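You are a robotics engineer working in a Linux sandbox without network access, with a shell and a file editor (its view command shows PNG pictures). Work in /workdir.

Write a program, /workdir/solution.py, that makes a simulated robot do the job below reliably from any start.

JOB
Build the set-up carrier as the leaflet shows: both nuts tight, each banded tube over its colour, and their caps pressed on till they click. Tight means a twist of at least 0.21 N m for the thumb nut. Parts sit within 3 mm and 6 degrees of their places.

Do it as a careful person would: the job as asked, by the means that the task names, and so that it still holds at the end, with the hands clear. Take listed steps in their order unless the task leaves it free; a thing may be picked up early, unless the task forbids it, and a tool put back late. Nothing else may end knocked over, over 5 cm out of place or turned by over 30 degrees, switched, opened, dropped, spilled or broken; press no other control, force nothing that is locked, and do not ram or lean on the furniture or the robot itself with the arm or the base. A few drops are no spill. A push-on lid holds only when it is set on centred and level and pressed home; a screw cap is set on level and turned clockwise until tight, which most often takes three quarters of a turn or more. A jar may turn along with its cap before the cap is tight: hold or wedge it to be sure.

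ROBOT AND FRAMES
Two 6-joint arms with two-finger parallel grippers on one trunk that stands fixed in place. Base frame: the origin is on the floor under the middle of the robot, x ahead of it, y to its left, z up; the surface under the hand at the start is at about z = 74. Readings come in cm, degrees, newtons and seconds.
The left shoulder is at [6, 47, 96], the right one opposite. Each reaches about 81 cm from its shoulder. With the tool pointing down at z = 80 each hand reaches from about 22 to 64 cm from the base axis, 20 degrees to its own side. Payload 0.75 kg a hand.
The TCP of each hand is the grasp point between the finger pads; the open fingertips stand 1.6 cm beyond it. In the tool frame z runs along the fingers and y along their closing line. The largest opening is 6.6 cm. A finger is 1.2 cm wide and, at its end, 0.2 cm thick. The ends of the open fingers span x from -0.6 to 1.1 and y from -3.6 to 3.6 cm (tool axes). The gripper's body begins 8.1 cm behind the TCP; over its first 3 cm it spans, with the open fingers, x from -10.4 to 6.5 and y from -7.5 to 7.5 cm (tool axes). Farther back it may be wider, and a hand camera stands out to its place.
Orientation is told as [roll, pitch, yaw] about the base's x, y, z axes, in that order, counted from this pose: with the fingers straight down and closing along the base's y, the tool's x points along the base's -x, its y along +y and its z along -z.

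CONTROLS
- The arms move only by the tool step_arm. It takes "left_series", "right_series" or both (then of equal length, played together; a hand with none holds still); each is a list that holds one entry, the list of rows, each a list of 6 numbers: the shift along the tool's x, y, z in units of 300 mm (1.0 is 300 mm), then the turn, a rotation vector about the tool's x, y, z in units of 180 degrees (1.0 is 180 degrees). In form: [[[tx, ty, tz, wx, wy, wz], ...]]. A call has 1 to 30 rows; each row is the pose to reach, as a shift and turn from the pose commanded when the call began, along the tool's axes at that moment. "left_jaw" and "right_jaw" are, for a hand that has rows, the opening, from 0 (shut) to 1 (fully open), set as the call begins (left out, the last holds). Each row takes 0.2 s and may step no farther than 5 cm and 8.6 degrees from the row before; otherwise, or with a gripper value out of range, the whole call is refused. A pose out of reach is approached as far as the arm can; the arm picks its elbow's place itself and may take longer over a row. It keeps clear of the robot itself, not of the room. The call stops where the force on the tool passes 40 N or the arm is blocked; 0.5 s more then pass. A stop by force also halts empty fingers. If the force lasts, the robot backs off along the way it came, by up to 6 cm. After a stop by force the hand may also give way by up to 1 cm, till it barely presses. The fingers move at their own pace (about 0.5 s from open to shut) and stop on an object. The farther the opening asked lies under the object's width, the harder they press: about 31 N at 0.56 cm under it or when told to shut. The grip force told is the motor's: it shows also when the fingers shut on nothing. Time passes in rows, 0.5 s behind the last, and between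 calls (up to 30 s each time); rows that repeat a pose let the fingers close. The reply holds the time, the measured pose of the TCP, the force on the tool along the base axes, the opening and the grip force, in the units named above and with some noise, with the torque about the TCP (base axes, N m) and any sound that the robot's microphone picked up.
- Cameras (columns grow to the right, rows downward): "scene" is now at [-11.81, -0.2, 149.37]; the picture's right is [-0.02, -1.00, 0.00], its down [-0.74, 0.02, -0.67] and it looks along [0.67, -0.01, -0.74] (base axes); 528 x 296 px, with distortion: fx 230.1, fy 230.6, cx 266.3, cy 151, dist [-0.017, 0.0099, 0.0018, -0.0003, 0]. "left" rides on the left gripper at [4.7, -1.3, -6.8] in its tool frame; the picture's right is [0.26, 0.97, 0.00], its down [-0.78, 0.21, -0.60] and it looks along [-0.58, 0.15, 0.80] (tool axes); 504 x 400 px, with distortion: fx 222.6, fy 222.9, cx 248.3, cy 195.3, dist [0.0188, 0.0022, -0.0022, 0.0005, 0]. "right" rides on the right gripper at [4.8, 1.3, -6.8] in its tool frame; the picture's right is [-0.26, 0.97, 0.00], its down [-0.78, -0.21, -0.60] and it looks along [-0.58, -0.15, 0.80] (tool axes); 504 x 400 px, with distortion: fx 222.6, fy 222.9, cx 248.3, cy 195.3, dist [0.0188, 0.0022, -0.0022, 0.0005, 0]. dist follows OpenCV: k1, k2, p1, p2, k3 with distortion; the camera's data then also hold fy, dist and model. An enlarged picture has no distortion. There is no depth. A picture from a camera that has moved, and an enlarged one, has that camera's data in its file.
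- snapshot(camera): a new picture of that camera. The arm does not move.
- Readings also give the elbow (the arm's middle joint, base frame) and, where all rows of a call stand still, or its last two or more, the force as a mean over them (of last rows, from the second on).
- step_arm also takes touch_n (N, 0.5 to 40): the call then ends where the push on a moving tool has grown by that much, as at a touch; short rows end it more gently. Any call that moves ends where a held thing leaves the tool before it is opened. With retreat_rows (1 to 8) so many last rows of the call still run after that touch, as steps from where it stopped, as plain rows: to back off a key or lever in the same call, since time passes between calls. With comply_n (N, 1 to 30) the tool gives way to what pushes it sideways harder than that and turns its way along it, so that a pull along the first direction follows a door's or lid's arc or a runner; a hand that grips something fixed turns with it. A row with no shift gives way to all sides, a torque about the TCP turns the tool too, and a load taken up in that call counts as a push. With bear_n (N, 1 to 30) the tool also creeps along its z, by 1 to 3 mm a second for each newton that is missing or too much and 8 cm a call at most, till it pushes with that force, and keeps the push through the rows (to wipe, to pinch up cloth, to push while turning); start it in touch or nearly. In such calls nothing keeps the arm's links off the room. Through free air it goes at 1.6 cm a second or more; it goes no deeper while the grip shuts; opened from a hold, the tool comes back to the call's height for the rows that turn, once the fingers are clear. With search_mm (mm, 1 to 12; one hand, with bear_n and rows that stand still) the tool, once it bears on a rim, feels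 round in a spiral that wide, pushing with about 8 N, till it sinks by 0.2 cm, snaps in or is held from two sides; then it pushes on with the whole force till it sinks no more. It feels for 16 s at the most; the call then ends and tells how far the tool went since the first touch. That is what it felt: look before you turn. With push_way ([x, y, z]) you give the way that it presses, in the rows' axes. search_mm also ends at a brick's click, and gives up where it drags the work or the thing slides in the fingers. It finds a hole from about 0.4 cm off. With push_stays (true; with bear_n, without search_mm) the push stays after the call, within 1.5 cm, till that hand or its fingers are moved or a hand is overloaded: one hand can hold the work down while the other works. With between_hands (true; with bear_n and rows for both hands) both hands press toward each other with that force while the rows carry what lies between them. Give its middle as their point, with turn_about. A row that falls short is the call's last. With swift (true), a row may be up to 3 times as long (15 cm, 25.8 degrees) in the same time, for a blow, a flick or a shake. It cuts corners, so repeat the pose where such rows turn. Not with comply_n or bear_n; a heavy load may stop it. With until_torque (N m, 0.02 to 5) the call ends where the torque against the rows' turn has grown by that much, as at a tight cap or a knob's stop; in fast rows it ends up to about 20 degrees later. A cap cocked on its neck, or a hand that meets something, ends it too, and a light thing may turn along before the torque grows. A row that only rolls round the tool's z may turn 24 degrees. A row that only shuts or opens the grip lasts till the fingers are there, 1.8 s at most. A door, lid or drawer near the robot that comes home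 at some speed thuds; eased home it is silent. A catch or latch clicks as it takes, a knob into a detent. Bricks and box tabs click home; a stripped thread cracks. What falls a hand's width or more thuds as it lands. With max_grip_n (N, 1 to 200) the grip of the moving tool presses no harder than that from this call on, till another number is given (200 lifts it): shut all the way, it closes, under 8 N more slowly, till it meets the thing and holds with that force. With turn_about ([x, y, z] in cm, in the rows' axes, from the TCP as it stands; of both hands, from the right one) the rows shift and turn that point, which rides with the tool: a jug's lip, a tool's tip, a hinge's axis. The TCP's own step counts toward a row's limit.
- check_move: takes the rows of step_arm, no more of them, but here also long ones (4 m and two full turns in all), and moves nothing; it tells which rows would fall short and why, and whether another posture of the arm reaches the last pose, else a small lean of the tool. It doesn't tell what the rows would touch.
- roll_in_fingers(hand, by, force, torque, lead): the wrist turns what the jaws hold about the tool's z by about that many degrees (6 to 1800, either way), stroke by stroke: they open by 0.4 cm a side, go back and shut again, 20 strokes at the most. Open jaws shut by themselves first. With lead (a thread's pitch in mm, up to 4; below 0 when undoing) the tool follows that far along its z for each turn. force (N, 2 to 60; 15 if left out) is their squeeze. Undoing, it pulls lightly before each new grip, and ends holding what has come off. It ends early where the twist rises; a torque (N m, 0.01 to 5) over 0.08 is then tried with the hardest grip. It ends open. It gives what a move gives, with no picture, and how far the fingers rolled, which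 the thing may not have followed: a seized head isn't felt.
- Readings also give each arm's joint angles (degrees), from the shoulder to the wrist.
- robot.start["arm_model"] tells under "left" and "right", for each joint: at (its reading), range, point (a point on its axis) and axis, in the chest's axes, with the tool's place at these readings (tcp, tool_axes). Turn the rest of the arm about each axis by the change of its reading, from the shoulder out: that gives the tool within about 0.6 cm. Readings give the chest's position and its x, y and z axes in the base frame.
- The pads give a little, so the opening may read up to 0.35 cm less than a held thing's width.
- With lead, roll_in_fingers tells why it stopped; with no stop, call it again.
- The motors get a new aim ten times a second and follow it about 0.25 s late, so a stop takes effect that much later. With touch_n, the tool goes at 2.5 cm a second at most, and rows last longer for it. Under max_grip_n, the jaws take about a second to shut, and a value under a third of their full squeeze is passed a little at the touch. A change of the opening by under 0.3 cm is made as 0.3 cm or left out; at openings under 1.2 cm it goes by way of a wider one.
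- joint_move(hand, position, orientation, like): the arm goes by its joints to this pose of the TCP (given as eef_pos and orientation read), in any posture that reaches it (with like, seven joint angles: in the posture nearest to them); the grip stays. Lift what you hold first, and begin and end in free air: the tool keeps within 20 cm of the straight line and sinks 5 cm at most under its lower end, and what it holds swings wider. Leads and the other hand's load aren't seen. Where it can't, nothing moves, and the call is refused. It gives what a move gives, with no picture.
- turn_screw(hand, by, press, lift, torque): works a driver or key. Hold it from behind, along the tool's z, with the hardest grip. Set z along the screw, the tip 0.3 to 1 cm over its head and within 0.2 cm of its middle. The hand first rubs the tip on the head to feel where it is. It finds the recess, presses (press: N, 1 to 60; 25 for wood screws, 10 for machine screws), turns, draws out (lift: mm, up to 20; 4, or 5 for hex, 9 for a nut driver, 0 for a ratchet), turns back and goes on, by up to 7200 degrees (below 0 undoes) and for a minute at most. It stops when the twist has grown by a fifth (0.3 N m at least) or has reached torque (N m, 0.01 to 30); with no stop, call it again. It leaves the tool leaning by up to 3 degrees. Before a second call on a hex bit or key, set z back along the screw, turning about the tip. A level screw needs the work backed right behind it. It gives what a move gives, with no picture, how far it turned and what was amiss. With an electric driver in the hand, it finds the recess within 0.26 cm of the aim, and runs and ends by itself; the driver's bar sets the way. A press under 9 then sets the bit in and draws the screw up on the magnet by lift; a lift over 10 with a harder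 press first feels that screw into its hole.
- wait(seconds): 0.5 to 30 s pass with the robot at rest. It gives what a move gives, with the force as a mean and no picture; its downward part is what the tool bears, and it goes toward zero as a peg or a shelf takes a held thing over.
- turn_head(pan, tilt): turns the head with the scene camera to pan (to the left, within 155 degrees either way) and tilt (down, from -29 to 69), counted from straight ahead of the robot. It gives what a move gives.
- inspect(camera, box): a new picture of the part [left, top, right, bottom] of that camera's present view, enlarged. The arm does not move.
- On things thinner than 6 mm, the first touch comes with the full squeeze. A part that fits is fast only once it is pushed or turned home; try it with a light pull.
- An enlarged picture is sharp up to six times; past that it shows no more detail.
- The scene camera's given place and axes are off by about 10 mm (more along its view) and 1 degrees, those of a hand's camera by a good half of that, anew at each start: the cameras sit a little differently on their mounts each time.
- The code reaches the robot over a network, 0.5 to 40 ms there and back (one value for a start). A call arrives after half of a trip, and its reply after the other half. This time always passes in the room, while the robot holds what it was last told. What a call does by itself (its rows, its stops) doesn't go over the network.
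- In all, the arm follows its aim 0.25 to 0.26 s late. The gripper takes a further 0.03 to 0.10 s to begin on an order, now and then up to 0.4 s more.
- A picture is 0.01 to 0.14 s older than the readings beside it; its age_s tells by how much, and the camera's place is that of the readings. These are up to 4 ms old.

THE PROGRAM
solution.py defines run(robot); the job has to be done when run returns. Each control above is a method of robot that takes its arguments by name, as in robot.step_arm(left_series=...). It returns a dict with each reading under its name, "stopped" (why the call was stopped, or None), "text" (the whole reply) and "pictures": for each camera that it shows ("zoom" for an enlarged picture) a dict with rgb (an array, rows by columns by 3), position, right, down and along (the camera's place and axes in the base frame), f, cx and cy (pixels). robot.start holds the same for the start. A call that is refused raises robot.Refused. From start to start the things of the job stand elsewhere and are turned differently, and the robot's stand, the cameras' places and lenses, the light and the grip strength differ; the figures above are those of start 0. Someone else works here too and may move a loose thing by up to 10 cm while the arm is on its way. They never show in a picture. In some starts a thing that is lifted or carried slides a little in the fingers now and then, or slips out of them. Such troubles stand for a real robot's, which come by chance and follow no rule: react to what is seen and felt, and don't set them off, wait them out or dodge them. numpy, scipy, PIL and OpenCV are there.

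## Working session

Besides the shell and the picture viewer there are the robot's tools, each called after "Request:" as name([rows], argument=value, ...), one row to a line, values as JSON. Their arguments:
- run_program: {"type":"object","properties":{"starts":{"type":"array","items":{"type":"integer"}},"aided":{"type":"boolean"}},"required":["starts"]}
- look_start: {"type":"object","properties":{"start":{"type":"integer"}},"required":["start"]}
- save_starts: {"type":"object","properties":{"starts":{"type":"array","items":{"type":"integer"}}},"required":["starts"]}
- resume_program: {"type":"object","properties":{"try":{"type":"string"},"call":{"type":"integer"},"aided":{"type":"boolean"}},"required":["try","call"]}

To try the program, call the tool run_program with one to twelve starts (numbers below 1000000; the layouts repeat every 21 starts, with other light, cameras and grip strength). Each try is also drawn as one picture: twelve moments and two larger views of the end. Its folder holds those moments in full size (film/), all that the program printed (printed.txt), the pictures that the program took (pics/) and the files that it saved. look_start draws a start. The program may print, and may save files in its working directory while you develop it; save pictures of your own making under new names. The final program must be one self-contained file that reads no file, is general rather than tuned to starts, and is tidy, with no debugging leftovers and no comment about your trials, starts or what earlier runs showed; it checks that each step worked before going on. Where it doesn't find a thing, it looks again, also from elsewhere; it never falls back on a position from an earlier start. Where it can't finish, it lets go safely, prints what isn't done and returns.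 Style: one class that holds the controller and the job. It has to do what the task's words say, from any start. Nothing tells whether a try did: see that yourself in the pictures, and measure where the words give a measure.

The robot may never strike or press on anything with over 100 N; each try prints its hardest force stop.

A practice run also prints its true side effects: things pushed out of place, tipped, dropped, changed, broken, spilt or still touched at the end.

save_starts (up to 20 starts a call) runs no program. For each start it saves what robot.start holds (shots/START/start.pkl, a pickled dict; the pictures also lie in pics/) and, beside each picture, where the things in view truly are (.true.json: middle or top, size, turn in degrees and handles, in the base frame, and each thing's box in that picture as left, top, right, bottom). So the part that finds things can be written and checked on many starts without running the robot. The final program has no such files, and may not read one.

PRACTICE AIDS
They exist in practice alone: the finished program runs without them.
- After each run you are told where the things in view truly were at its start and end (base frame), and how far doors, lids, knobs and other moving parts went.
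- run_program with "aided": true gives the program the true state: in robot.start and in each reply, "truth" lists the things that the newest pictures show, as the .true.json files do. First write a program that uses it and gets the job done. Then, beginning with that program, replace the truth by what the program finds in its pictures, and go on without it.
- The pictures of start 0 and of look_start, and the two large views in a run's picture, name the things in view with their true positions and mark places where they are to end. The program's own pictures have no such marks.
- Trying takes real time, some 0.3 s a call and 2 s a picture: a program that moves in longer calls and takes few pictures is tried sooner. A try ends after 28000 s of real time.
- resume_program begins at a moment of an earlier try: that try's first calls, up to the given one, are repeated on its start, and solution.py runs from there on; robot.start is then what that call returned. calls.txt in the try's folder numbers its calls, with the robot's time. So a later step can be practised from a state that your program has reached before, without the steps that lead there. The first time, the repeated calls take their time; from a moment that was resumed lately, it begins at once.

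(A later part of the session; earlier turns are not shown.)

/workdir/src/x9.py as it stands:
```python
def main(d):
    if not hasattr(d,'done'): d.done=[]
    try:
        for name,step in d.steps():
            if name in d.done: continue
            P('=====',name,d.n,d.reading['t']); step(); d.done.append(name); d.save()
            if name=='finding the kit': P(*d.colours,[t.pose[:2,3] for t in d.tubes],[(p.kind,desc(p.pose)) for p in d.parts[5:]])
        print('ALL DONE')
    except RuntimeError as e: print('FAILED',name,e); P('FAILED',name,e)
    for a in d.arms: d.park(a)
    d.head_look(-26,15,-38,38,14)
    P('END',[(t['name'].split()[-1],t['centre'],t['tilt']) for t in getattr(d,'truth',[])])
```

Request:
run_program(starts=[126,127,128,129,130,132,133,134,136,138,139,140], aided=true)

```text
start 126: the program ran to its end; ended at 1044 s after 598 calls; force stops 0; side effects: none; picture: runs/021_start126/film.png
truly, at the start (base frame, cm): short yellow cup middle [59.6, 18.1, 77.6], turned 177.0 degrees; short yellow cup middle [45.7, 26.9, 77.6], turned -20.0 degrees; short yellow cup middle [53.5, 27.3, 77.6], turned 15.0 degrees; short yellow cup middle [57.9, -1.9, 77.6], turned -67.0 degrees; keeper plate middle [35.5, -6.0, 76.6], turned -90.0 degrees; blue-banded master tube middle [47.5, -29.5, 80.4], turned -90.0 degrees; white-banded master tube middle [55.5, -29.5, 80.4], turned -90.0 degrees; green-banded master tube middle [47.5, -36.5, 80.4], turned -90.0 degrees; orange-banded master tube middle [55.5, -36.5, 80.4], turned -90.0 degrees; thumb nut middle [26.4, 13.4, 75.1], turned -103.0 degrees; thumb nut middle [40.4, 19.3, 75.7], turned -72.0 degrees; small red cap middle [61.2, -14.5, 75.3], turned 116.0 degrees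; small red cap middle [29.1, -13.2, 75.6], turned -131.0 degrees; small red cap middle [60.3, -41.5, 75.2], turned -16.0 degrees; small red cap middle [55.2, -40.8, 75.6], turned -5.0 degrees; carrier kit board middle [44.0, -6.0, 75.5], turned -90.0 degrees
truly, at the end (base frame, cm): short yellow cup middle [49.0, -9.1, 79.4], turned 138.0 degrees; short yellow cup middle [49.0, -2.9, 79.4], turned -42.0 degrees; short yellow cup middle [49.0, 3.3, 79.4], turned -7.0 degrees; short yellow cup middle [49.0, -15.3, 79.4], turned -71.0 degrees; keeper plate middle [49.0, -6.1, 77.8], turned -90.0 degrees; blue-banded master tube middle [49.0, 3.2, 83.0], turned -64.0 degrees; white-banded master tube middle [49.0, -2.9, 83.0], turned -63.0 degrees; green-banded master tube middle [49.0, -9.1, 83.0], turned -63.0 degrees; orange-banded master tube middle [49.0, -15.4, 83.0], turned -66.0 degrees; thumb nut middle [49.0, -21.5, 78.9], turned 81.0 degrees; thumb nut middle [49.0, 9.5, 78.9], turned -87.0 degrees; small red cap middle [49.0, -9.1, 88.2], turned 131.0 degrees; small red cap middle [49.0, -2.9, 88.2], turned -144.0 degrees; small red cap middle [49.0, 3.2, 88.2], turned 88.0 degrees; small red cap middle [49.0, -15.4, 88.2], turned -38.0 degrees; brown mailer right front ear middle [40.3, 64.0, 74.1], turned to -0.0 degrees (shut 90.0, open 0.0)
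truly, parts that move: brown mailer right front ear turns from 90 (shut) to 0 (open) degrees: -0 at the start, -0 to -0 on the way, -0 at the end; brown mailer right inner wall turns from 90 (shut) to 0 (open) degrees: 0 at the start, 0 to 0 on the way, 0 at the end; brown mailer right wall top turns from 90 (shut) to 0 (open) degrees: 0 at the start, 0 to 0 on the way, 0 at the end
ALL DONE
Traceback (most recent call last):
  File "solution.py", line 1716, in run
    try: main(d)
         ~~~~^^^
  File "solution.py", line 1732, in main
    P('END',[(t['name'].split()[-1],t['centre'],t['tilt']) for t in getattr(d,'truth',[])])
                                                ~^^^^^^^^
KeyError: 'tilt'

start 127: the program ran to its end; ended at 1200 s after 674 calls; force stops 0; side effects: none; picture: runs/021_start127/film.png
truly, at the start (base frame, cm): short yellow cup middle [40.0, 35.3, 77.6], turned 18.0 degrees; short yellow cup middle [60.3, 20.5, 77.6], turned 5.0 degrees; short yellow cup middle [57.6, 6.4, 77.6], turned -123.0 degrees; short yellow cup middle [28.6, 26.1, 77.6], turned 1.0 degrees; keeper plate middle [35.5, 4.0, 76.6], turned -90.0 degrees; blue-banded master tube middle [47.5, -19.5, 80.4], turned -90.0 degrees; white-banded master tube middle [55.5, -19.5, 80.4], turned -90.0 degrees; green-banded master tube middle [47.5, -26.5, 80.4], turned -90.0 degrees; orange-banded master tube middle [55.5, -26.5, 80.4], turned -90.0 degrees; thumb nut middle [59.4, 14.1, 75.7], turned 111.0 degrees; thumb nut middle [41.6, 26.3, 75.7], turned -47.0 degrees; small red cap middle [26.8, 2.1, 75.3], turned -161.0 degrees; small red cap middle [29.5, -4.0, 75.6], turned 50.0 degrees; small red cap middle [41.4, -32.8, 74.7], turned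 -96.0 degrees; small red cap middle [28.2, -25.2, 75.6], turned 111.0 degrees; carrier kit board middle [44.0, 4.0, 75.5], turned -90.0 degrees
truly, at the end (base frame, cm): short yellow cup middle [49.0, 7.1, 79.4], turned -5.0 degrees; short yellow cup middle [49.0, 13.3, 79.4], turned -7.0 degrees; short yellow cup middle [49.0, -5.3, 79.4], turned -136.0 degrees; short yellow cup middle [49.0, 0.9, 79.4], turned -3.0 degrees; keeper plate middle [49.1, 3.9, 77.8], turned -90.0 degrees; blue-banded master tube middle [49.1, 13.3, 83.0], turned -23.0 degrees; white-banded master tube middle [49.1, 7.1, 83.0], turned -67.0 degrees; green-banded master tube middle [49.0, 0.8, 83.0], turned -68.0 degrees; orange-banded master tube middle [49.1, -5.3, 83.0], turned -67.0 degrees; thumb nut middle [49.0, -11.5, 78.9], turned 59.0 degrees; thumb nut middle [49.0, 19.5, 78.9], turned -79.0 degrees; small red cap middle [26.7, 2.1, 75.3], turned -163.0 degrees; small red cap middle [49.1, 13.3, 88.2], turned 59.0 degrees; small red cap middle [49.0, 0.8, 88.2], turned -117.0 degrees; small red cap middle [49.1, 7.1, 88.2], turned 62.0 degrees; brown mailer right inner wall middle [49.0, 66.1, 74.1], turned to 0.0 degrees (shut 90.0, open 0.0)
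truly, parts that move: brown mailer right inner wall turns from 90 (shut) to 0 (open) degrees: 0 at the start, 0 to 0 on the way, 0 at the end
FAILED cap 4 a cap does not go into its place
Traceback (most recent call last):
  File "solution.py", line 1716, in run
    try: main(d)
         ~~~~^^^
  File "solution.py", line 1732, in main
    P('END',[(t['name'].split()[-1],t['centre'],t['tilt']) for t in getattr(d,'truth',[])])
                                                ~^^^^^^^^
KeyError: 'tilt'

start 128: the program ran to its end; ended at 1106 s after 661 calls; force stops 0; side effects: none; picture: runs/021_start128/film.png
truly, at the start (base frame, cm): short yellow cup middle [54.8, 18.8, 77.6], turned 83.0 degrees; short yellow cup middle [63.9, 27.7, 77.6], turned 65.0 degrees; short yellow cup middle [63.4, 7.3, 77.6], turned -119.0 degrees; short yellow cup middle [51.9, 26.6, 77.6], turned 143.0 degrees; keeper plate middle [40.5, -6.0, 76.6], turned -90.0 degrees; blue-banded master tube middle [52.5, -29.5, 80.4], turned -90.0 degrees; white-banded master tube middle [60.5, -29.5, 80.4], turned -90.0 degrees; green-banded master tube middle [52.5, -36.5, 80.4], turned -90.0 degrees; orange-banded master tube middle [60.5, -36.5, 80.4], turned -90.0 degrees; thumb nut middle [34.0, 13.0, 75.7], turned 83.0 degrees; thumb nut middle [31.7, 24.7, 75.2], turned 74.0 degrees; small red cap middle [33.3, -17.4, 75.6], turned 65.0 degrees; small red cap middle [47.7, -37.0, 75.6], turned -105.0 degrees; small red cap middle [31.7, -36.6, 75.3], turned 68.0 degrees; small red cap middle [48.5, -42.9, 74.7], turned 24.0 degrees; carrier kit board middle [49.0, -6.0, 75.5], turned -90.0 degrees
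truly, at the end (base frame, cm): short yellow cup middle [54.0, 3.4, 79.4], turned 70.0 degrees; short yellow cup middle [54.0, -2.9, 79.4], turned 37.0 degrees; short yellow cup middle [54.0, -9.0, 79.4], turned -137.0 degrees; short yellow cup middle [54.0, -15.2, 79.4], turned 70.0 degrees; keeper plate middle [54.1, -5.9, 77.8], turned -90.0 degrees; blue-banded master tube middle [54.1, 3.4, 83.0], turned -34.0 degrees; white-banded master tube middle [54.1, -2.8, 83.0], turned -59.0 degrees; green-banded master tube middle [54.0, -9.0, 83.0], turned -64.0 degrees; orange-banded master tube middle [54.0, -15.2, 83.0], turned -68.0 degrees; thumb nut middle [54.0, 9.5, 78.9], turned 71.0 degrees; thumb nut middle [54.0, -21.5, 78.9], turned -126.0 degrees; small red cap middle [54.1, 3.4, 88.2], turned 93.0 degrees; small red cap middle [54.1, -2.8, 88.2], turned -45.0 degrees; small red cap middle [54.0, -15.2, 88.2], turned -11.0 degrees; small red cap middle [54.0, -9.0, 88.2], turned -3.0 degrees; brown mailer right front ear middle [45.3, 64.0, 74.1], turned to -0.0 degrees (shut 90.0, open 0.0)
truly, parts that move: brown mailer right front ear turns from 90 (shut) to 0 (open) degrees: -0 at the start, -0 to -0 on the way, -0 at the end
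ALL DONE
Traceback (most recent call last):
  File "solution.py", line 1716, in run
    try: main(d)
         ~~~~^^^
  File "solution.py", line 1732, in main
    P('END',[(t['name'].split()[-1],t['centre'],t['tilt']) for t in getattr(d,'truth',[])])
                                                ~^^^^^^^^
KeyError: 'tilt'

start 129: the program ran to its end; ended at 1109 s after 650 calls; force stops 0; side effects: none; picture: runs/021_start129/film.png
truly, at the start (base frame, cm): short yellow cup middle [59.1, 17.0, 77.6], turned 39.0 degrees; short yellow cup middle [47.9, 28.1, 77.6], turned -111.0 degrees; short yellow cup middle [42.0, 20.9, 77.6], turned 178.0 degrees; short yellow cup middle [29.6, 22.9, 77.6], turned -40.0 degrees; keeper plate middle [35.5, -1.0, 76.6], turned -90.0 degrees; blue-banded master tube middle [47.5, -24.5, 80.4], turned -90.0 degrees; white-banded master tube middle [55.5, -24.5, 80.4], turned -90.0 degrees; green-banded master tube middle [47.5, -31.5, 80.4], turned -90.0 degrees; orange-banded master tube middle [55.5, -31.5, 80.4], turned -90.0 degrees; thumb nut middle [26.8, 10.5, 75.3], turned 26.0 degrees; thumb nut middle [29.1, 15.3, 75.7], turned 22.0 degrees; small red cap middle [61.0, -6.2, 75.4], turned -104.0 degrees; small red cap middle [27.8, -31.4, 75.6], turned 33.0 degrees; small red cap middle [55.6, -4.3, 75.6], turned -108.0 degrees; small red cap middle [29.5, -9.9, 75.6], turned 13.0 degrees; carrier kit board middle [44.0, -1.0, 75.5], turned -90.0 degrees
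truly, at the end (base frame, cm): short yellow cup middle [48.9, -10.3, 79.4], turned 30.0 degrees; short yellow cup middle [48.9, 2.1, 79.4], turned -134.0 degrees; short yellow cup middle [48.9, -4.1, 79.4], turned 164.0 degrees; short yellow cup middle [48.9, 8.3, 79.4], turned -37.0 degrees; keeper plate middle [48.9, -1.0, 77.8], turned -90.0 degrees; blue-banded master tube middle [48.9, 8.3, 83.0], turned -36.0 degrees; white-banded master tube middle [48.9, 2.1, 83.0], turned -66.0 degrees; green-banded master tube middle [48.9, -4.1, 83.0], turned -66.0 degrees; orange-banded master tube middle [48.9, -10.3, 83.0], turned -67.0 degrees; thumb nut middle [48.9, -16.5, 78.9], turned -139.0 degrees; thumb nut middle [48.9, 14.5, 78.9], turned 5.0 degrees; small red cap middle [48.9, -10.3, 88.2], turned -129.0 degrees; small red cap middle [48.9, 2.1, 88.2], turned -14.0 degrees; small red cap middle [48.9, -4.1, 88.2], turned -119.0 degrees; small red cap middle [48.9, 8.3, 88.2], turned 31.0 degrees; brown mailer right front ear middle [40.3, 69.0, 74.1], turned to -0.0 degrees (shut 90.0, open 0.0)
truly, parts that move: brown mailer right front ear turns from 90 (shut) to 0 (open) degrees: -0 at the start, -0 to -0 on the way, -0 at the end
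ALL DONE
Traceback (most recent call last):
  File "solution.py", line 1716, in run
    try: main(d)
         ~~~~^^^
  File "solution.py", line 1732, in main
    P('END',[(t['name'].split()[-1],t['centre'],t['tilt']) for t in getattr(d,'truth',[])])
                                                ~^^^^^^^^
KeyError: 'tilt'

start 130: the program ran to its end; ended at 1076 s after 604 calls; force stops 0; side effects: none; picture: runs/021_start130/film.png
truly, at the start (base frame, cm): short yellow cup middle [67.7, 30.5, 77.2], turned -95.0 degrees; short yellow cup middle [60.0, 30.0, 77.6], turned -90.0 degrees; short yellow cup middle [64.5, -5.1, 77.6], turned -76.0 degrees; short yellow cup middle [45.1, 32.7, 77.6], turned 103.0 degrees; keeper plate middle [40.5, -1.0, 76.6], turned -90.0 degrees; blue-banded master tube middle [52.5, -24.5, 80.4], turned -90.0 degrees; white-banded master tube middle [60.5, -24.5, 80.4], turned -90.0 degrees; green-banded master tube middle [52.5, -31.5, 80.4], turned -90.0 degrees; orange-banded master tube middle [60.5, -31.5, 80.4], turned -90.0 degrees; thumb nut middle [35.0, 28.3, 75.7], turned 61.0 degrees; thumb nut middle [52.2, 24.0, 75.7], turned 51.0 degrees; small red cap middle [33.1, 1.6, 75.6], turned 29.0 degrees; small red cap middle [31.8, -36.8, 75.2], turned -65.0 degrees; small red cap middle [31.8, -6.0, 75.3], turned -120.0 degrees; small red cap middle [65.2, -14.1, 75.6], turned -84.0 degrees; black hose plug middle [60.6, -63.1, 74.7], turned -90.0 degrees
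truly, at the end (base frame, cm): short yellow cup middle [54.0, -4.1, 79.4], turned -126.0 degrees; short yellow cup middle [54.0, 8.3, 79.4], turned -105.0 degrees; short yellow cup middle [54.0, -10.3, 79.4], turned -44.0 degrees; short yellow cup middle [54.0, 2.1, 79.4], turned 81.0 degrees; keeper plate middle [54.0, -0.9, 77.8], turned -90.0 degrees; blue-banded master tube middle [54.0, 8.3, 83.0], turned -37.0 degrees; white-banded master tube middle [54.0, 2.1, 83.0], turned -67.0 degrees; green-banded master tube middle [54.0, -4.2, 83.0], turned -65.0 degrees; orange-banded master tube middle [54.0, -10.2, 83.0], turned -68.0 degrees; thumb nut middle [54.0, 14.5, 78.9], turned 34.0 degrees; thumb nut middle [54.0, -16.5, 78.9], turned -30.0 degrees; small red cap middle [54.0, 8.3, 88.2], turned 49.0 degrees; small red cap middle [54.0, -4.2, 88.2], turned 107.0 degrees; small red cap middle [54.0, -10.2, 88.2], turned 95.0 degrees; small red cap middle [54.0, 2.1, 88.2], turned -85.0 degrees; brown mailer right front ear middle [45.3, 69.0, 74.1], turned to -0.0 degrees (shut 90.0, open 0.0)
truly, parts that move: brown mailer right front ear turns from 90 (shut) to 0 (open) degrees: -0 at the start, -0 to -0 on the way, -0 at the end
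ALL DONE
Traceback (most recent call last):
  File "solution.py", line 1716, in run
    try: main(d)
         ~~~~^^^
  File "solution.py", line 1732, in main
    P('END',[(t['name'].split()[-1],t['centre'],t['tilt']) for t in getattr(d,'truth',[])])
                                                ~^^^^^^^^
KeyError: 'tilt'

start 132: the program ran to its end; ended at 1455 s after 850 calls; force stops 0; side effects: none; picture: runs/021_start132/film.png
truly, at the start (base frame, cm): short yellow cup middle [37.8, 21.6, 77.6], turned -137.0 degrees; short yellow cup middle [37.8, 38.9, 77.6], turned 69.0 degrees; short yellow cup middle [72.1, 39.2, 77.3], turned -91.0 degrees; short yellow cup middle [52.5, 32.5, 77.6], turned -74.0 degrees; keeper plate middle [45.5, 9.0, 76.6], turned -90.0 degrees; blue-banded master tube middle [57.5, -14.5, 80.4], turned -90.0 degrees; white-banded master tube middle [65.5, -14.5, 80.4], turned -90.0 degrees; green-banded master tube middle [57.5, -21.5, 80.4], turned -90.0 degrees; orange-banded master tube middle [65.5, -21.5, 80.4], turned -90.0 degrees; thumb nut middle [41.3, 31.6, 75.7], turned 144.0 degrees; thumb nut middle [55.8, 39.2, 75.7], turned -21.0 degrees; small red cap middle [39.2, 8.6, 75.6], turned 43.0 degrees; small red cap middle [38.2, -12.4, 75.6], turned 103.0 degrees; small red cap middle [46.7, -24.3, 75.6], turned 67.0 degrees; small red cap middle [40.7, -23.4, 75.6], turned -22.0 degrees; black hose plug middle [65.6, -53.1, 74.7], turned -90.0 degrees
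truly, at the end (base frame, cm): short yellow cup middle [58.9, 12.0, 79.4], turned -135.0 degrees; short yellow cup middle [58.9, 18.1, 79.4], turned 51.0 degrees; short yellow cup middle [58.9, -0.5, 79.4], turned -122.0 degrees; short yellow cup middle [58.9, 5.7, 79.4], turned -95.0 degrees; keeper plate middle [58.8, 8.9, 77.8], turned -90.0 degrees; blue-banded master tube middle [57.5, -14.7, 80.4], turned -83.0 degrees; white-banded master tube middle [65.4, -14.6, 80.4], turned -90.0 degrees; green-banded master tube middle [57.4, -21.6, 80.4], turned -90.0 degrees; orange-banded master tube middle [65.4, -21.6, 80.4], turned -90.0 degrees; thumb nut middle [58.9, -6.7, 78.9], turned 52.0 degrees; thumb nut middle [59.0, 24.3, 78.9], turned -93.0 degrees; small red cap middle [39.1, 8.5, 75.6], turned 43.0 degrees; small red cap middle [38.1, -12.5, 75.6], turned 103.0 degrees; small red cap middle [46.6, -24.4, 75.6], turned 67.0 degrees; small red cap middle [40.6, -23.5, 75.6], turned -22.0 degrees
FAILED nut 2 a nut does not come tight

start 133: the program ran to its end; ended at 1045 s after 613 calls; force stops 0; side effects: none; picture: runs/021_start133/film.png
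truly, at the start (base frame, cm): short yellow cup middle [26.3, 23.5, 77.4], turned -38.0 degrees; short yellow cup middle [58.2, 10.3, 77.6], turned -56.0 degrees; short yellow cup middle [53.8, 23.4, 77.6], turned 94.0 degrees; short yellow cup middle [46.0, 30.0, 77.6], turned -90.0 degrees; keeper plate middle [35.5, -1.0, 76.6], turned -90.0 degrees; blue-banded master tube middle [47.5, -24.5, 80.4], turned -90.0 degrees; white-banded master tube middle [55.5, -24.5, 80.4], turned -90.0 degrees; green-banded master tube middle [47.5, -31.5, 80.4], turned -90.0 degrees; orange-banded master tube middle [55.5, -31.5, 80.4], turned -90.0 degrees; thumb nut middle [56.4, 29.8, 75.7], turned 36.0 degrees; thumb nut middle [42.3, 20.7, 75.7], turned 10.0 degrees; small red cap middle [42.1, -12.6, 75.6], turned -24.0 degrees; small red cap middle [46.8, -36.5, 75.4], turned -114.0 degrees; small red cap middle [56.2, -2.8, 75.6], turned -13.0 degrees; small red cap middle [38.6, -34.4, 75.6], turned 71.0 degrees; carrier kit board middle [44.0, -1.0, 75.5], turned -90.0 degrees
truly, at the end (base frame, cm): short yellow cup middle [49.0, 8.3, 79.4], turned -32.0 degrees; short yellow cup middle [49.0, -10.3, 79.4], turned -59.0 degrees; short yellow cup middle [48.9, -4.1, 79.4], turned 76.0 degrees; short yellow cup middle [49.0, 2.1, 79.4], turned -113.0 degrees; keeper plate middle [48.9, -1.0, 77.8], turned -90.0 degrees; blue-banded master tube middle [49.0, 8.3, 83.0], turned -52.0 degrees; white-banded master tube middle [48.9, 2.1, 83.0], turned -66.0 degrees; green-banded master tube middle [49.0, -4.1, 83.0], turned -66.0 degrees; orange-banded master tube middle [49.0, -10.3, 83.0], turned -67.0 degrees; thumb nut middle [48.9, -16.5, 78.9], turned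 -59.0 degrees; thumb nut middle [49.0, 14.5, 78.9], turned -13.0 degrees; small red cap middle [49.0, 8.3, 88.2], turned 13.0 degrees; small red cap middle [49.0, -10.3, 88.2], turned 8.0 degrees; small red cap middle [48.9, 2.1, 88.2], turned -23.0 degrees; small red cap middle [49.0, -4.1, 88.2], turned 118.0 degrees; brown mailer right front ear middle [40.3, 69.0, 74.1], turned to -0.0 degrees (shut 90.0, open 0.0)
truly, parts that move: brown mailer right front ear turns from 90 (shut) to 0 (open) degrees: -0 at the start, -0 to -0 on the way, -0 at the end
ALL DONE
Traceback (most recent call last):
  File "solution.py", line 1716, in run
    try: main(d)
         ~~~~^^^
  File "solution.py", line 1732, in main
    P('END',[(t['name'].split()[-1],t['centre'],t['tilt']) for t in getattr(d,'truth',[])])
                                                ~^^^^^^^^
KeyError: 'tilt'

start 134: the program ran to its end; ended at 1056 s after 599 calls; force stops 0; side effects: none; picture: runs/021_start134/film.png
truly, at the start (base frame, cm): short yellow cup middle [40.8, 16.5, 77.6], turned 94.0 degrees; short yellow cup middle [49.2, 24.8, 77.6], turned -113.0 degrees; short yellow cup middle [57.8, 0.1, 77.6], turned 78.0 degrees; short yellow cup middle [32.9, 20.6, 77.6], turned -174.0 degrees; keeper plate middle [35.5, -6.0, 76.6], turned -90.0 degrees; blue-banded master tube middle [47.5, -29.5, 80.4], turned -90.0 degrees; white-banded master tube middle [55.5, -29.5, 80.4], turned -90.0 degrees; green-banded master tube middle [47.5, -36.5, 80.4], turned -90.0 degrees; orange-banded master tube middle [55.5, -36.5, 80.4], turned -90.0 degrees; thumb nut middle [28.3, 7.0, 75.7], turned -178.0 degrees; thumb nut middle [33.5, 28.0, 75.7], turned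 -47.0 degrees; small red cap middle [28.0, -19.5, 75.6], turned 70.0 degrees; small red cap middle [40.3, -43.0, 74.7], turned 93.0 degrees; small red cap middle [29.2, -4.2, 75.6], turned -162.0 degrees; carrier kit board middle [44.0, -6.0, 75.5], turned -90.0 degrees; set-up carrier middle [49.0, -6.0, 77.4], turned -90.0 degrees
truly, at the end (base frame, cm): short yellow cup middle [49.0, -3.0, 79.4], turned 85.0 degrees; short yellow cup middle [49.0, -9.2, 79.4], turned -108.0 degrees; short yellow cup middle [49.0, -15.4, 79.4], turned 87.0 degrees; short yellow cup middle [49.0, 3.2, 79.4], turned -176.0 degrees; keeper plate middle [49.1, -6.0, 77.8], turned -90.0 degrees; blue-banded master tube middle [49.0, 3.2, 83.0], turned -64.0 degrees; white-banded master tube middle [49.0, -3.0, 83.0], turned -63.0 degrees; green-banded master tube middle [49.0, -9.1, 83.0], turned -62.0 degrees; orange-banded master tube middle [49.1, -15.3, 83.0], turned -66.0 degrees; thumb nut middle [49.0, 9.5, 78.9], turned 180.0 degrees; thumb nut middle [49.0, -21.5, 78.9], turned -125.0 degrees; small red cap middle [49.0, -3.0, 88.2], turned 33.0 degrees; small red cap middle [49.0, -9.1, 88.2], turned 68.0 degrees; small red cap middle [49.1, -15.3, 88.2], turned -176.0 degrees; small red cap middle [49.0, 3.2, 88.2], turned -142.0 degrees; brown mailer right front ear middle [40.3, 64.0, 74.1], turned to -0.0 degrees (shut 90.0, open 0.0)
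truly, parts that move: brown mailer right front ear turns from 90 (shut) to 0 (open) degrees: -0 at the start, -0 to -0 on the way, -0 at the end; brown mailer right inner wall turns from 90 (shut) to 0 (open) degrees: 0 at the start, 0 to 0 on the way, 0 at the end
ALL DONE
Traceback (most recent call last):
  File "solution.py", line 1716, in run
    try: main(d)
         ~~~~^^^
  File "solution.py", line 1732, in main
    P('END',[(t['name'].split()[-1],t['centre'],t['tilt']) for t in getattr(d,'truth',[])])
                                                ~^^^^^^^^
KeyError: 'tilt'

start 136: the program ran to its end; ended at 1001 s after 629 calls; force stops 0; side effects: none; picture: runs/021_start136/film.png
truly, at the start (base frame, cm): short yellow cup middle [30.3, 22.4, 77.2], turned -176.0 degrees; short yellow cup middle [60.0, 35.0, 77.6], turned -90.0 degrees; short yellow cup middle [47.3, 36.4, 77.6], turned -1.0 degrees; short yellow cup middle [63.5, 17.3, 77.6], turned 11.0 degrees; keeper plate middle [40.5, 4.0, 76.6], turned -90.0 degrees; blue-banded master tube middle [52.5, -19.5, 80.4], turned -90.0 degrees; white-banded master tube middle [60.5, -19.5, 80.4], turned -90.0 degrees; green-banded master tube middle [52.5, -26.5, 80.4], turned -90.0 degrees; orange-banded master tube middle [60.5, -26.5, 80.4], turned -90.0 degrees; thumb nut middle [46.2, 26.8, 75.7], turned -82.0 degrees; thumb nut middle [34.2, 15.3, 75.7], turned 96.0 degrees; small red cap middle [60.8, 3.7, 75.6], turned 53.0 degrees; small red cap middle [31.8, -0.7, 75.3], turned -130.0 degrees; small red cap middle [42.0, -29.3, 75.6], turned -101.0 degrees; small red cap middle [46.3, -17.9, 75.6], turned 107.0 degrees; carrier kit board middle [49.0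, 4.0, 75.5], turned -90.0 degrees
truly, at the end (base frame, cm): short yellow cup middle [53.9, 13.3, 79.4], turned -167.0 degrees; short yellow cup middle [53.9, 0.9, 79.4], turned -121.0 degrees; short yellow cup middle [53.9, 7.1, 79.4], turned -26.0 degrees; short yellow cup middle [53.9, -5.3, 79.4], turned -8.0 degrees; keeper plate middle [53.9, 4.0, 77.8], turned -90.0 degrees; blue-banded master tube middle [53.9, 13.3, 83.0], turned -67.0 degrees; white-banded master tube middle [53.9, 7.1, 83.0], turned -52.0 degrees; green-banded master tube middle [52.5, -26.5, 80.4], turned -90.0 degrees; orange-banded master tube middle [60.5, -26.5, 80.4], turned -90.0 degrees; thumb nut middle [53.9, 19.5, 78.9], turned -115.0 degrees; thumb nut middle [53.8, -11.5, 78.9], turned 21.0 degrees; small red cap middle [55.5, 26.1, 75.6], turned 23.0 degrees; small red cap middle [31.7, -0.7, 75.3], turned -131.0 degrees; small red cap middle [42.0, -29.3, 75.6], turned -101.0 degrees; small red cap middle [46.3, -17.9, 75.6], turned 107.0 degrees; brown mailer right front ear middle [45.3, 74.0, 74.1], turned to -0.0 degrees (shut 90.0, open 0.0)
truly, parts that move: brown mailer right front ear turns from 90 (shut) to 0 (open) degrees: -0 at the start, -0 to -0 on the way, -0 at the end
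FAILED tube 2 a tube does not go into its cup
Traceback (most recent call last):
  File "solution.py", line 1716, in run
    try: main(d)
         ~~~~^^^
  File "solution.py", line 1732, in main
    P('END',[(t['name'].split()[-1],t['centre'],t['tilt']) for t in getattr(d,'truth',[])])
                                                ~^^^^^^^^
KeyError: 'tilt'

start 138: the program ran to its end; ended at 833 s after 449 calls; force stops 0; side effects: sp tube1 is still touched; picture: runs/021_start138/film.png
truly, at the start (base frame, cm): short yellow cup middle [63.1, 17.9, 77.6], turned 33.0 degrees; short yellow cup middle [63.5, 27.8, 77.6], turned 148.0 degrees; short yellow cup middle [51.0, 22.5, 77.6], turned -90.0 degrees; short yellow cup middle [33.5, 30.1, 77.6], turned 68.0 degrees; keeper plate middle [40.5, -1.0, 76.6], turned -90.0 degrees; blue-banded master tube middle [52.5, -24.5, 80.4], turned -90.0 degrees; white-banded master tube middle [60.5, -24.5, 80.4], turned -90.0 degrees; green-banded master tube middle [52.5, -31.5, 80.4], turned -90.0 degrees; orange-banded master tube middle [60.5, -31.5, 80.4], turned -90.0 degrees; thumb nut middle [31.5, 18.8, 75.0], turned 13.0 degrees; thumb nut middle [52.5, 30.4, 75.7], turned -161.0 degrees; small red cap middle [33.2, -8.0, 75.6], turned -15.0 degrees; small red cap middle [45.8, -35.1, 75.6], turned 78.0 degrees; small red cap middle [46.7, -7.5, 75.6], turned 103.0 degrees; carrier kit board middle [49.0, -1.0, 75.5], turned -90.0 degrees; set-up carrier middle [54.0, -1.0, 77.4], turned -90.0 degrees
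truly, at the end (base frame, cm): short yellow cup middle [54.0, 8.3, 79.4], turned 21.0 degrees; short yellow cup middle [54.0, -4.1, 79.4], turned 119.0 degrees; short yellow cup middle [54.0, 2.1, 79.4], turned -108.0 degrees; short yellow cup middle [54.0, -10.3, 79.4], turned 42.0 degrees; keeper plate middle [54.0, -1.0, 77.8], turned -90.0 degrees; blue-banded master tube middle [54.0, 8.3, 83.0], turned -37.0 degrees; white-banded master tube middle [24.1, -48.9, 94.4], turned -106.0 degrees; green-banded master tube middle [52.5, -31.5, 80.4], turned -90.0 degrees; orange-banded master tube middle [60.5, -31.5, 80.4], turned -90.0 degrees; thumb nut middle [54.0, -16.5, 78.9], turned -87.0 degrees; thumb nut middle [54.0, 14.5, 78.9], turned 154.0 degrees; small red cap middle [33.2, -8.0, 75.6], turned -15.0 degrees; small red cap middle [45.8, -35.1, 75.6], turned 78.0 degrees; small red cap middle [64.5, -37.0, 75.2], turned -11.0 degrees; small red cap middle [46.7, -7.5, 75.6], turned 103.0 degrees; brown mailer right front ear middle [45.3, 69.0, 74.1], turned to -0.0 degrees (shut 90.0, open 0.0)
truly, parts that move: brown mailer right front ear turns from 90 (shut) to 0 (open) degrees: -0 at the start, -0 to -0 on the way, -0 at the end; brown mailer right inner wall turns from 90 (shut) to 0 (open) degrees: 0 at the start, 0 to 0 on the way, 0 at the end
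FAILED tube 2 a tube does not go into its cup
Traceback (most recent call last):
  File "solution.py", line 1716, in run
    try: main(d)
         ~~~~^^^
  File "solution.py", line 1732, in main
    P('END',[(t['name'].split()[-1],t['centre'],t['tilt']) for t in getattr(d,'truth',[])])
                                                ~^^^^^^^^
KeyError: 'tilt'

start 139: the program ran to its end; ended at 1155 s after 708 calls; force stops 0; side effects: none; picture: runs/021_start139/film.png
truly, at the start (base frame, cm): short yellow cup middle [40.2, 34.7, 77.6], turned -26.0 degrees; short yellow cup middle [63.3, 3.7, 77.6], turned 49.0 degrees; short yellow cup middle [30.8, 28.1, 77.3], turned 170.0 degrees; short yellow cup middle [53.5, 36.6, 77.6], turned -5.0 degrees; keeper plate middle [40.5, 4.0, 76.6], turned -90.0 degrees; blue-banded master tube middle [52.5, -19.5, 80.4], turned -90.0 degrees; white-banded master tube middle [60.5, -19.5, 80.4], turned -90.0 degrees; green-banded master tube middle [52.5, -26.5, 80.4], turned -90.0 degrees; orange-banded master tube middle [60.5, -26.5, 80.4], turned -90.0 degrees; thumb nut middle [31.4, 37.1, 75.3], turned -102.0 degrees; thumb nut middle [31.3, 8.4, 75.2], turned 66.0 degrees; small red cap middle [47.1, -8.2, 75.6], turned -32.0 degrees; small red cap middle [33.2, -32.5, 74.7], turned -84.0 degrees; small red cap middle [33.6, -20.5, 75.6], turned 167.0 degrees; small red cap middle [33.4, -4.6, 75.6], turned -53.0 degrees; carrier kit board middle [49.0, 4.0, 75.5], turned -90.0 degrees
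truly, at the end (base frame, cm): short yellow cup middle [54.0, 7.1, 79.4], turned -48.0 degrees; short yellow cup middle [53.9, -5.3, 79.4], turned 37.0 degrees; short yellow cup middle [54.0, 13.3, 79.4], turned 157.0 degrees; short yellow cup middle [53.9, 0.9, 79.4], turned -36.0 degrees; keeper plate middle [53.9, 4.0, 77.8], turned -90.0 degrees; blue-banded master tube middle [53.9, 13.2, 83.0], turned -67.0 degrees; white-banded master tube middle [54.0, 7.0, 83.0], turned -53.0 degrees; green-banded master tube middle [53.9, 0.9, 83.0], turned -69.0 degrees; orange-banded master tube middle [53.9, -5.3, 83.0], turned -67.0 degrees; thumb nut middle [53.8, -11.5, 78.9], turned 166.0 degrees; thumb nut middle [54.0, 19.5, 78.9], turned 12.0 degrees; small red cap middle [54.0, 7.0, 88.2], turned -32.0 degrees; small red cap middle [53.9, -5.3, 88.2], turned -116.0 degrees; small red cap middle [53.9, 0.9, 88.2], turned 138.0 degrees; small red cap middle [53.9, 13.2, 88.2], turned -24.0 degrees; brown mailer right front ear middle [45.3, 74.0, 74.1], turned to -0.0 degrees (shut 90.0, open 0.0)
truly, parts that move: brown mailer right front ear turns from 90 (shut) to 0 (open) degrees: -0 at the start, -0 to -0 on the way, -0 at the end; brown mailer right inner wall turns from 90 (shut) to 0 (open) degrees: 0 at the start, 0 to 0 on the way, 0 at the end
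ALL DONE
Traceback (most recent call last):
  File "solution.py", line 1716, in run
    try: main(d)
         ~~~~^^^
  File "solution.py", line 1732, in main
    P('END',[(t['name'].split()[-1],t['centre'],t['tilt']) for t in getattr(d,'truth',[])])
                                                ~^^^^^^^^
KeyError: 'tilt'

start 140: the program ran to its end; ended at 954 s after 473 calls; force stops 0; side effects: none; picture: runs/021_start140/film.png
truly, at the start (base frame, cm): short yellow cup middle [59.2, -7.4, 77.6], turned -23.0 degrees; short yellow cup middle [27.7, 7.9, 77.6], turned -25.0 degrees; short yellow cup middle [46.0, 17.5, 77.6], turned -90.0 degrees; short yellow cup middle [37.1, 26.6, 77.6], turned 165.0 degrees; keeper plate middle [35.5, -6.0, 76.6], turned -90.0 degrees; blue-banded master tube middle [47.5, -29.5, 80.4], turned -90.0 degrees; white-banded master tube middle [55.5, -29.5, 80.4], turned -90.0 degrees; green-banded master tube middle [47.5, -36.5, 80.4], turned -90.0 degrees; orange-banded master tube middle [55.5, -36.5, 80.4], turned -90.0 degrees; thumb nut middle [33.7, 15.2, 75.7], turned 149.0 degrees; thumb nut middle [26.1, 25.2, 75.4], turned -113.0 degrees; small red cap middle [56.8, -25.5, 75.6], turned 5.0 degrees; small red cap middle [29.0, -25.0, 75.6], turned 74.0 degrees; small red cap middle [46.6, -41.8, 75.3], turned 54.0 degrees; small red cap middle [41.5, -38.6, 75.6], turned 47.0 degrees; carrier kit board middle [44.0, -6.0, 75.5], turned -90.0 degrees
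truly, at the end (base frame, cm): short yellow cup middle [49.0, -9.1, 79.4], turned -3.0 degrees; short yellow cup middle [49.0, -15.3, 79.4], turned -57.0 degrees; short yellow cup middle [49.0, -2.9, 79.4], turned -103.0 degrees; short yellow cup middle [49.0, 3.3, 79.4], turned 152.0 degrees; keeper plate middle [48.9, -6.1, 77.8], turned -90.0 degrees; blue-banded master tube middle [47.5, -29.5, 80.4], turned -90.0 degrees; white-banded master tube middle [55.5, -29.5, 80.4], turned -90.0 degrees; green-banded master tube middle [47.5, -36.5, 80.4], turned -90.0 degrees; orange-banded master tube middle [55.5, -36.5, 80.4], turned -90.0 degrees; thumb nut middle [49.0, 9.5, 78.9], turned 132.0 degrees; thumb nut middle [49.0, -21.5, 78.9], turned 129.0 degrees; small red cap middle [56.8, -25.5, 75.6], turned 5.0 degrees; small red cap middle [29.0, -25.0, 75.6], turned 74.0 degrees; small red cap middle [46.6, -41.9, 75.2], turned 55.0 degrees; small red cap middle [41.5, -38.6, 75.6], turned 47.0 degrees; brown mailer right front ear middle [40.3, 64.0, 74.1], turned to -0.0 degrees (shut 90.0, open 0.0)
truly, parts that move: brown mailer right front ear turns from 90 (shut) to 0 (open) degrees: -0 at the start, -0 to -0 on the way, -0 at the end
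FAILED nut 2 a nut does not come tight
Traceback (most recent call last):
  File "solution.py", line 1716, in run
    try: main(d)
         ~~~~^^^
  File "solution.py", line 1732, in main
    P('END',[(t['name'].split()[-1],t['centre'],t['tilt']) for t in getattr(d,'truth',[])])
                                                ~^^^^^^^^
KeyError: 'tilt'
```

```bash
cd /workdir && sed -i "s/t\['tilt'\]) for t in getattr/t.get('tilt')) for t in getattr/" src/x9.py; grep -h "#" runs/021_*/out.txt | sed 's/# [0-9]* //' | cut -c1-150 | sort | uniq -c | sort -rn | head; grep -h SLID runs/021_*/out.txt | cut -c1-200; sed -n '/===== nut 1/,/===== making/p' runs/021_start140/out.txt | grep -E "stroke|#|====" | cut -c1-100 | awk 'NR<36'
```

```text
     31    step_arm None | heard: snap
      6    step_arm stopped in row 7 (right hand): the torque grew by the amount asked; the commanded pose is now the measured one | 
      5    step_arm stopped in row 3 (right hand): the torque grew by the amount asked; the commanded pose is now the measured one | 
      4    step_arm stopped in row 7 (left hand): the torque grew by the amount asked; the commanded pose is now the measured one | 
      4    step_arm stopped in row 5 (right hand): the torque grew by the amount asked; the commanded pose is now the measured one | 
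      4    step_arm stopped in row 3 (left hand): the torque grew by the amount asked; the commanded pose is now the measured one | 
      3    step_arm stopped in row 8 (left hand): the torque grew by the amount asked; the commanded pose is now the measured one | 
      3    step_arm stopped in row 6 (left hand): the torque grew by the amount asked; the commanded pose is now the measured one | 
      3    step_arm stopped in row 5 (left hand): the torque grew by the amount asked; the commanded pose is now the measured one | 
      3    step_arm stopped in row 4 (left hand): the torque grew by the amount asked; the commanded pose is now the measured one | 
  SLID 497 [-0.14  0.06 -0.01] 0.85 171.05 179.29 21.79 [array([-0.  , 15.57]), array([ -0.13, -15.43])] [([53.9, 4.0, 77.4], -90.0)]
  SLID 529 [-0.15 -0.06 -0.02] 0.79 374.36 317.93 32.71 [array([-0.12, 15.5 ]), array([ -0.29, -15.5 ])] [([53.9, 4.0, 77.4], -90.0)]
  SLID 547 [0.25 0.2  0.03] 0.7 333.16 192.77 103.68 [array([ 0.1 , 15.72]), array([  0.  , -15.28])] [([53.9, 4.0, 77.4], -90.0)]
  SLID 592 [-0.04 -0.23  0.01] 0.82 186.87 147.89 75.99 [array([ 0.1 , 15.48]), array([ -0.07, -15.52])] [([53.9, 4.0, 77.4], -90.0)]
  SLID 598 [-0.02  0.26  0.  ] 0.78 146.86 139.51 42.83 [array([ 0.08, 15.74]), array([ -0.09, -15.26])] [([53.9, 4.0, 77.4], -90.0)]
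  SLID 456 [-0.28 -0.05 -0.  ] 0.85 249.19 238.86 34.21 [array([-0.  , 15.37]), array([ -0.2 , -15.63])] []
===== nut 1 162 217.0
 strokes left 25 6.0 [4, -176]
  stroke 196 5 (180.0, False) 0.71 [-0.37, -0.11, 0.14] [-10.0, 7.1, -1.5] 2.7
  stroke 200 4 (180.0, False) 0.64 [-0.17, -0.07, 0.14] [-9.5, 8.5, 0.8] 2.68
  stroke 204 4 (180.0, False) 0.58 [-0.17, 0.04, 0.13] [-8.6, 7.5, 0.1] 2.68
  stroke 209 4 (180.0, False) 0.52 [-0.09, 0.05, 0.15] [-4.4, 6.2, 1.0] 2.68
  stroke 213 4 (180.0, False) 0.46 [-0.34, -0.03, 0.12] [-10.1, 10.5, 0.1] 2.68
  stroke 217 4 (180.0, False) 0.4 [-0.1, -0.09, 0.1] [-10.4, 10.3, 1.1] 2.7
  stroke 222 4 (180.0, False) 0.35 [-0.41, -0.14, 0.16] [-12.5, 10.4, 0.6] 2.7
  stroke 226 4 (180.0, False) 0.29 [0.01, -0.14, 0.15] [-12.2, 9.7, 0.3] 2.7
  stroke 230 4 (180.0, False) 0.22 [0.09, 0.08, 0.16] [-9.8, 7.9, 2.3] 2.68
  stroke 235 4 (180.0, False) 0.17 [0.0, 0.0, 0.13] [-7.3, 5.7, 2.3] 2.7
  stroke 239 4 (180.0, False) 0.11 [-0.23, -0.21, 0.13] [-11.1, 10.7, 0.2] 2.68
  stroke 244 5 (180.0, False) 0.04 [0.14, 0.03, 0.12] [-7.4, 5.8, 0.6] 2.68
   # 247 step_arm stopped in row 4 (left hand): the torque grew by the amount asked; the commanded p
  stroke 249 4 (22.5, True) 0.0 [-0.2, -0.07, -0.48] [-5.8, 4.9, -2.0] 2.7
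   # 253 step_arm stopped in row 7 (left hand): the torque grew by the amount asked; the commanded p
  stroke 255 5 (30.0, True) 0.0 [-0.15, -0.14, -0.36] [-8.1, 7.1, -0.8] 2.7
===== nut 2 257 441.4
   # 264 step_arm None | left hand out of reach, approached as far as the arm can: row 20 (row 20: t
   # 268 step_arm None | left hand out of reach, approached as far as the arm can: row 2 (row 2: the
   # 269 step_arm None | left hand out of reach, approached as far as the arm can: row 1 (row 1: the
   # 270 step_arm None | left hand out of reach, approached as far as the arm can: row 1 (row 1: the
   # 271 step_arm None | left hand out of reach, approached as far as the arm can: row 2 (row 2: the
   # 272 step_arm None | left hand out of reach, approached as far as the arm can: row 2 (row 2: the
   # 275 step_arm None | left hand out of reach, approached as far as the arm can: row 1 (row 1: the
   # 276 step_arm None | left hand out of reach, approached as far as the arm can: row 1 (row 1: the
   # 278 step_arm None | left hand out of reach, approached as far as the arm can: row 13 (row 13: t
   # 288 step_arm None | left hand out of reach, approached as far as the arm can: row 21 (row 21: t
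   # 293 step_arm None | left hand out of reach, approached as far as the arm can: row 2 (row 2: the
   # 294 step_arm None | left hand out of reach, approached as far as the arm can: row 1 (row 1: the
   # 295 step_arm None | left hand out of reach, approached as far as the arm can: row 1 (row 1: the
   # 296 step_arm None | left hand out of reach, approached as far as the arm can: row 2 (row 2: the
   # 297 step_arm None | left hand out of reach, approached as far as the arm can: row 2 (row 2: the
   # 300 step_arm None | left hand out of reach, approached as far as the arm can: row 1 (row 1: the
```

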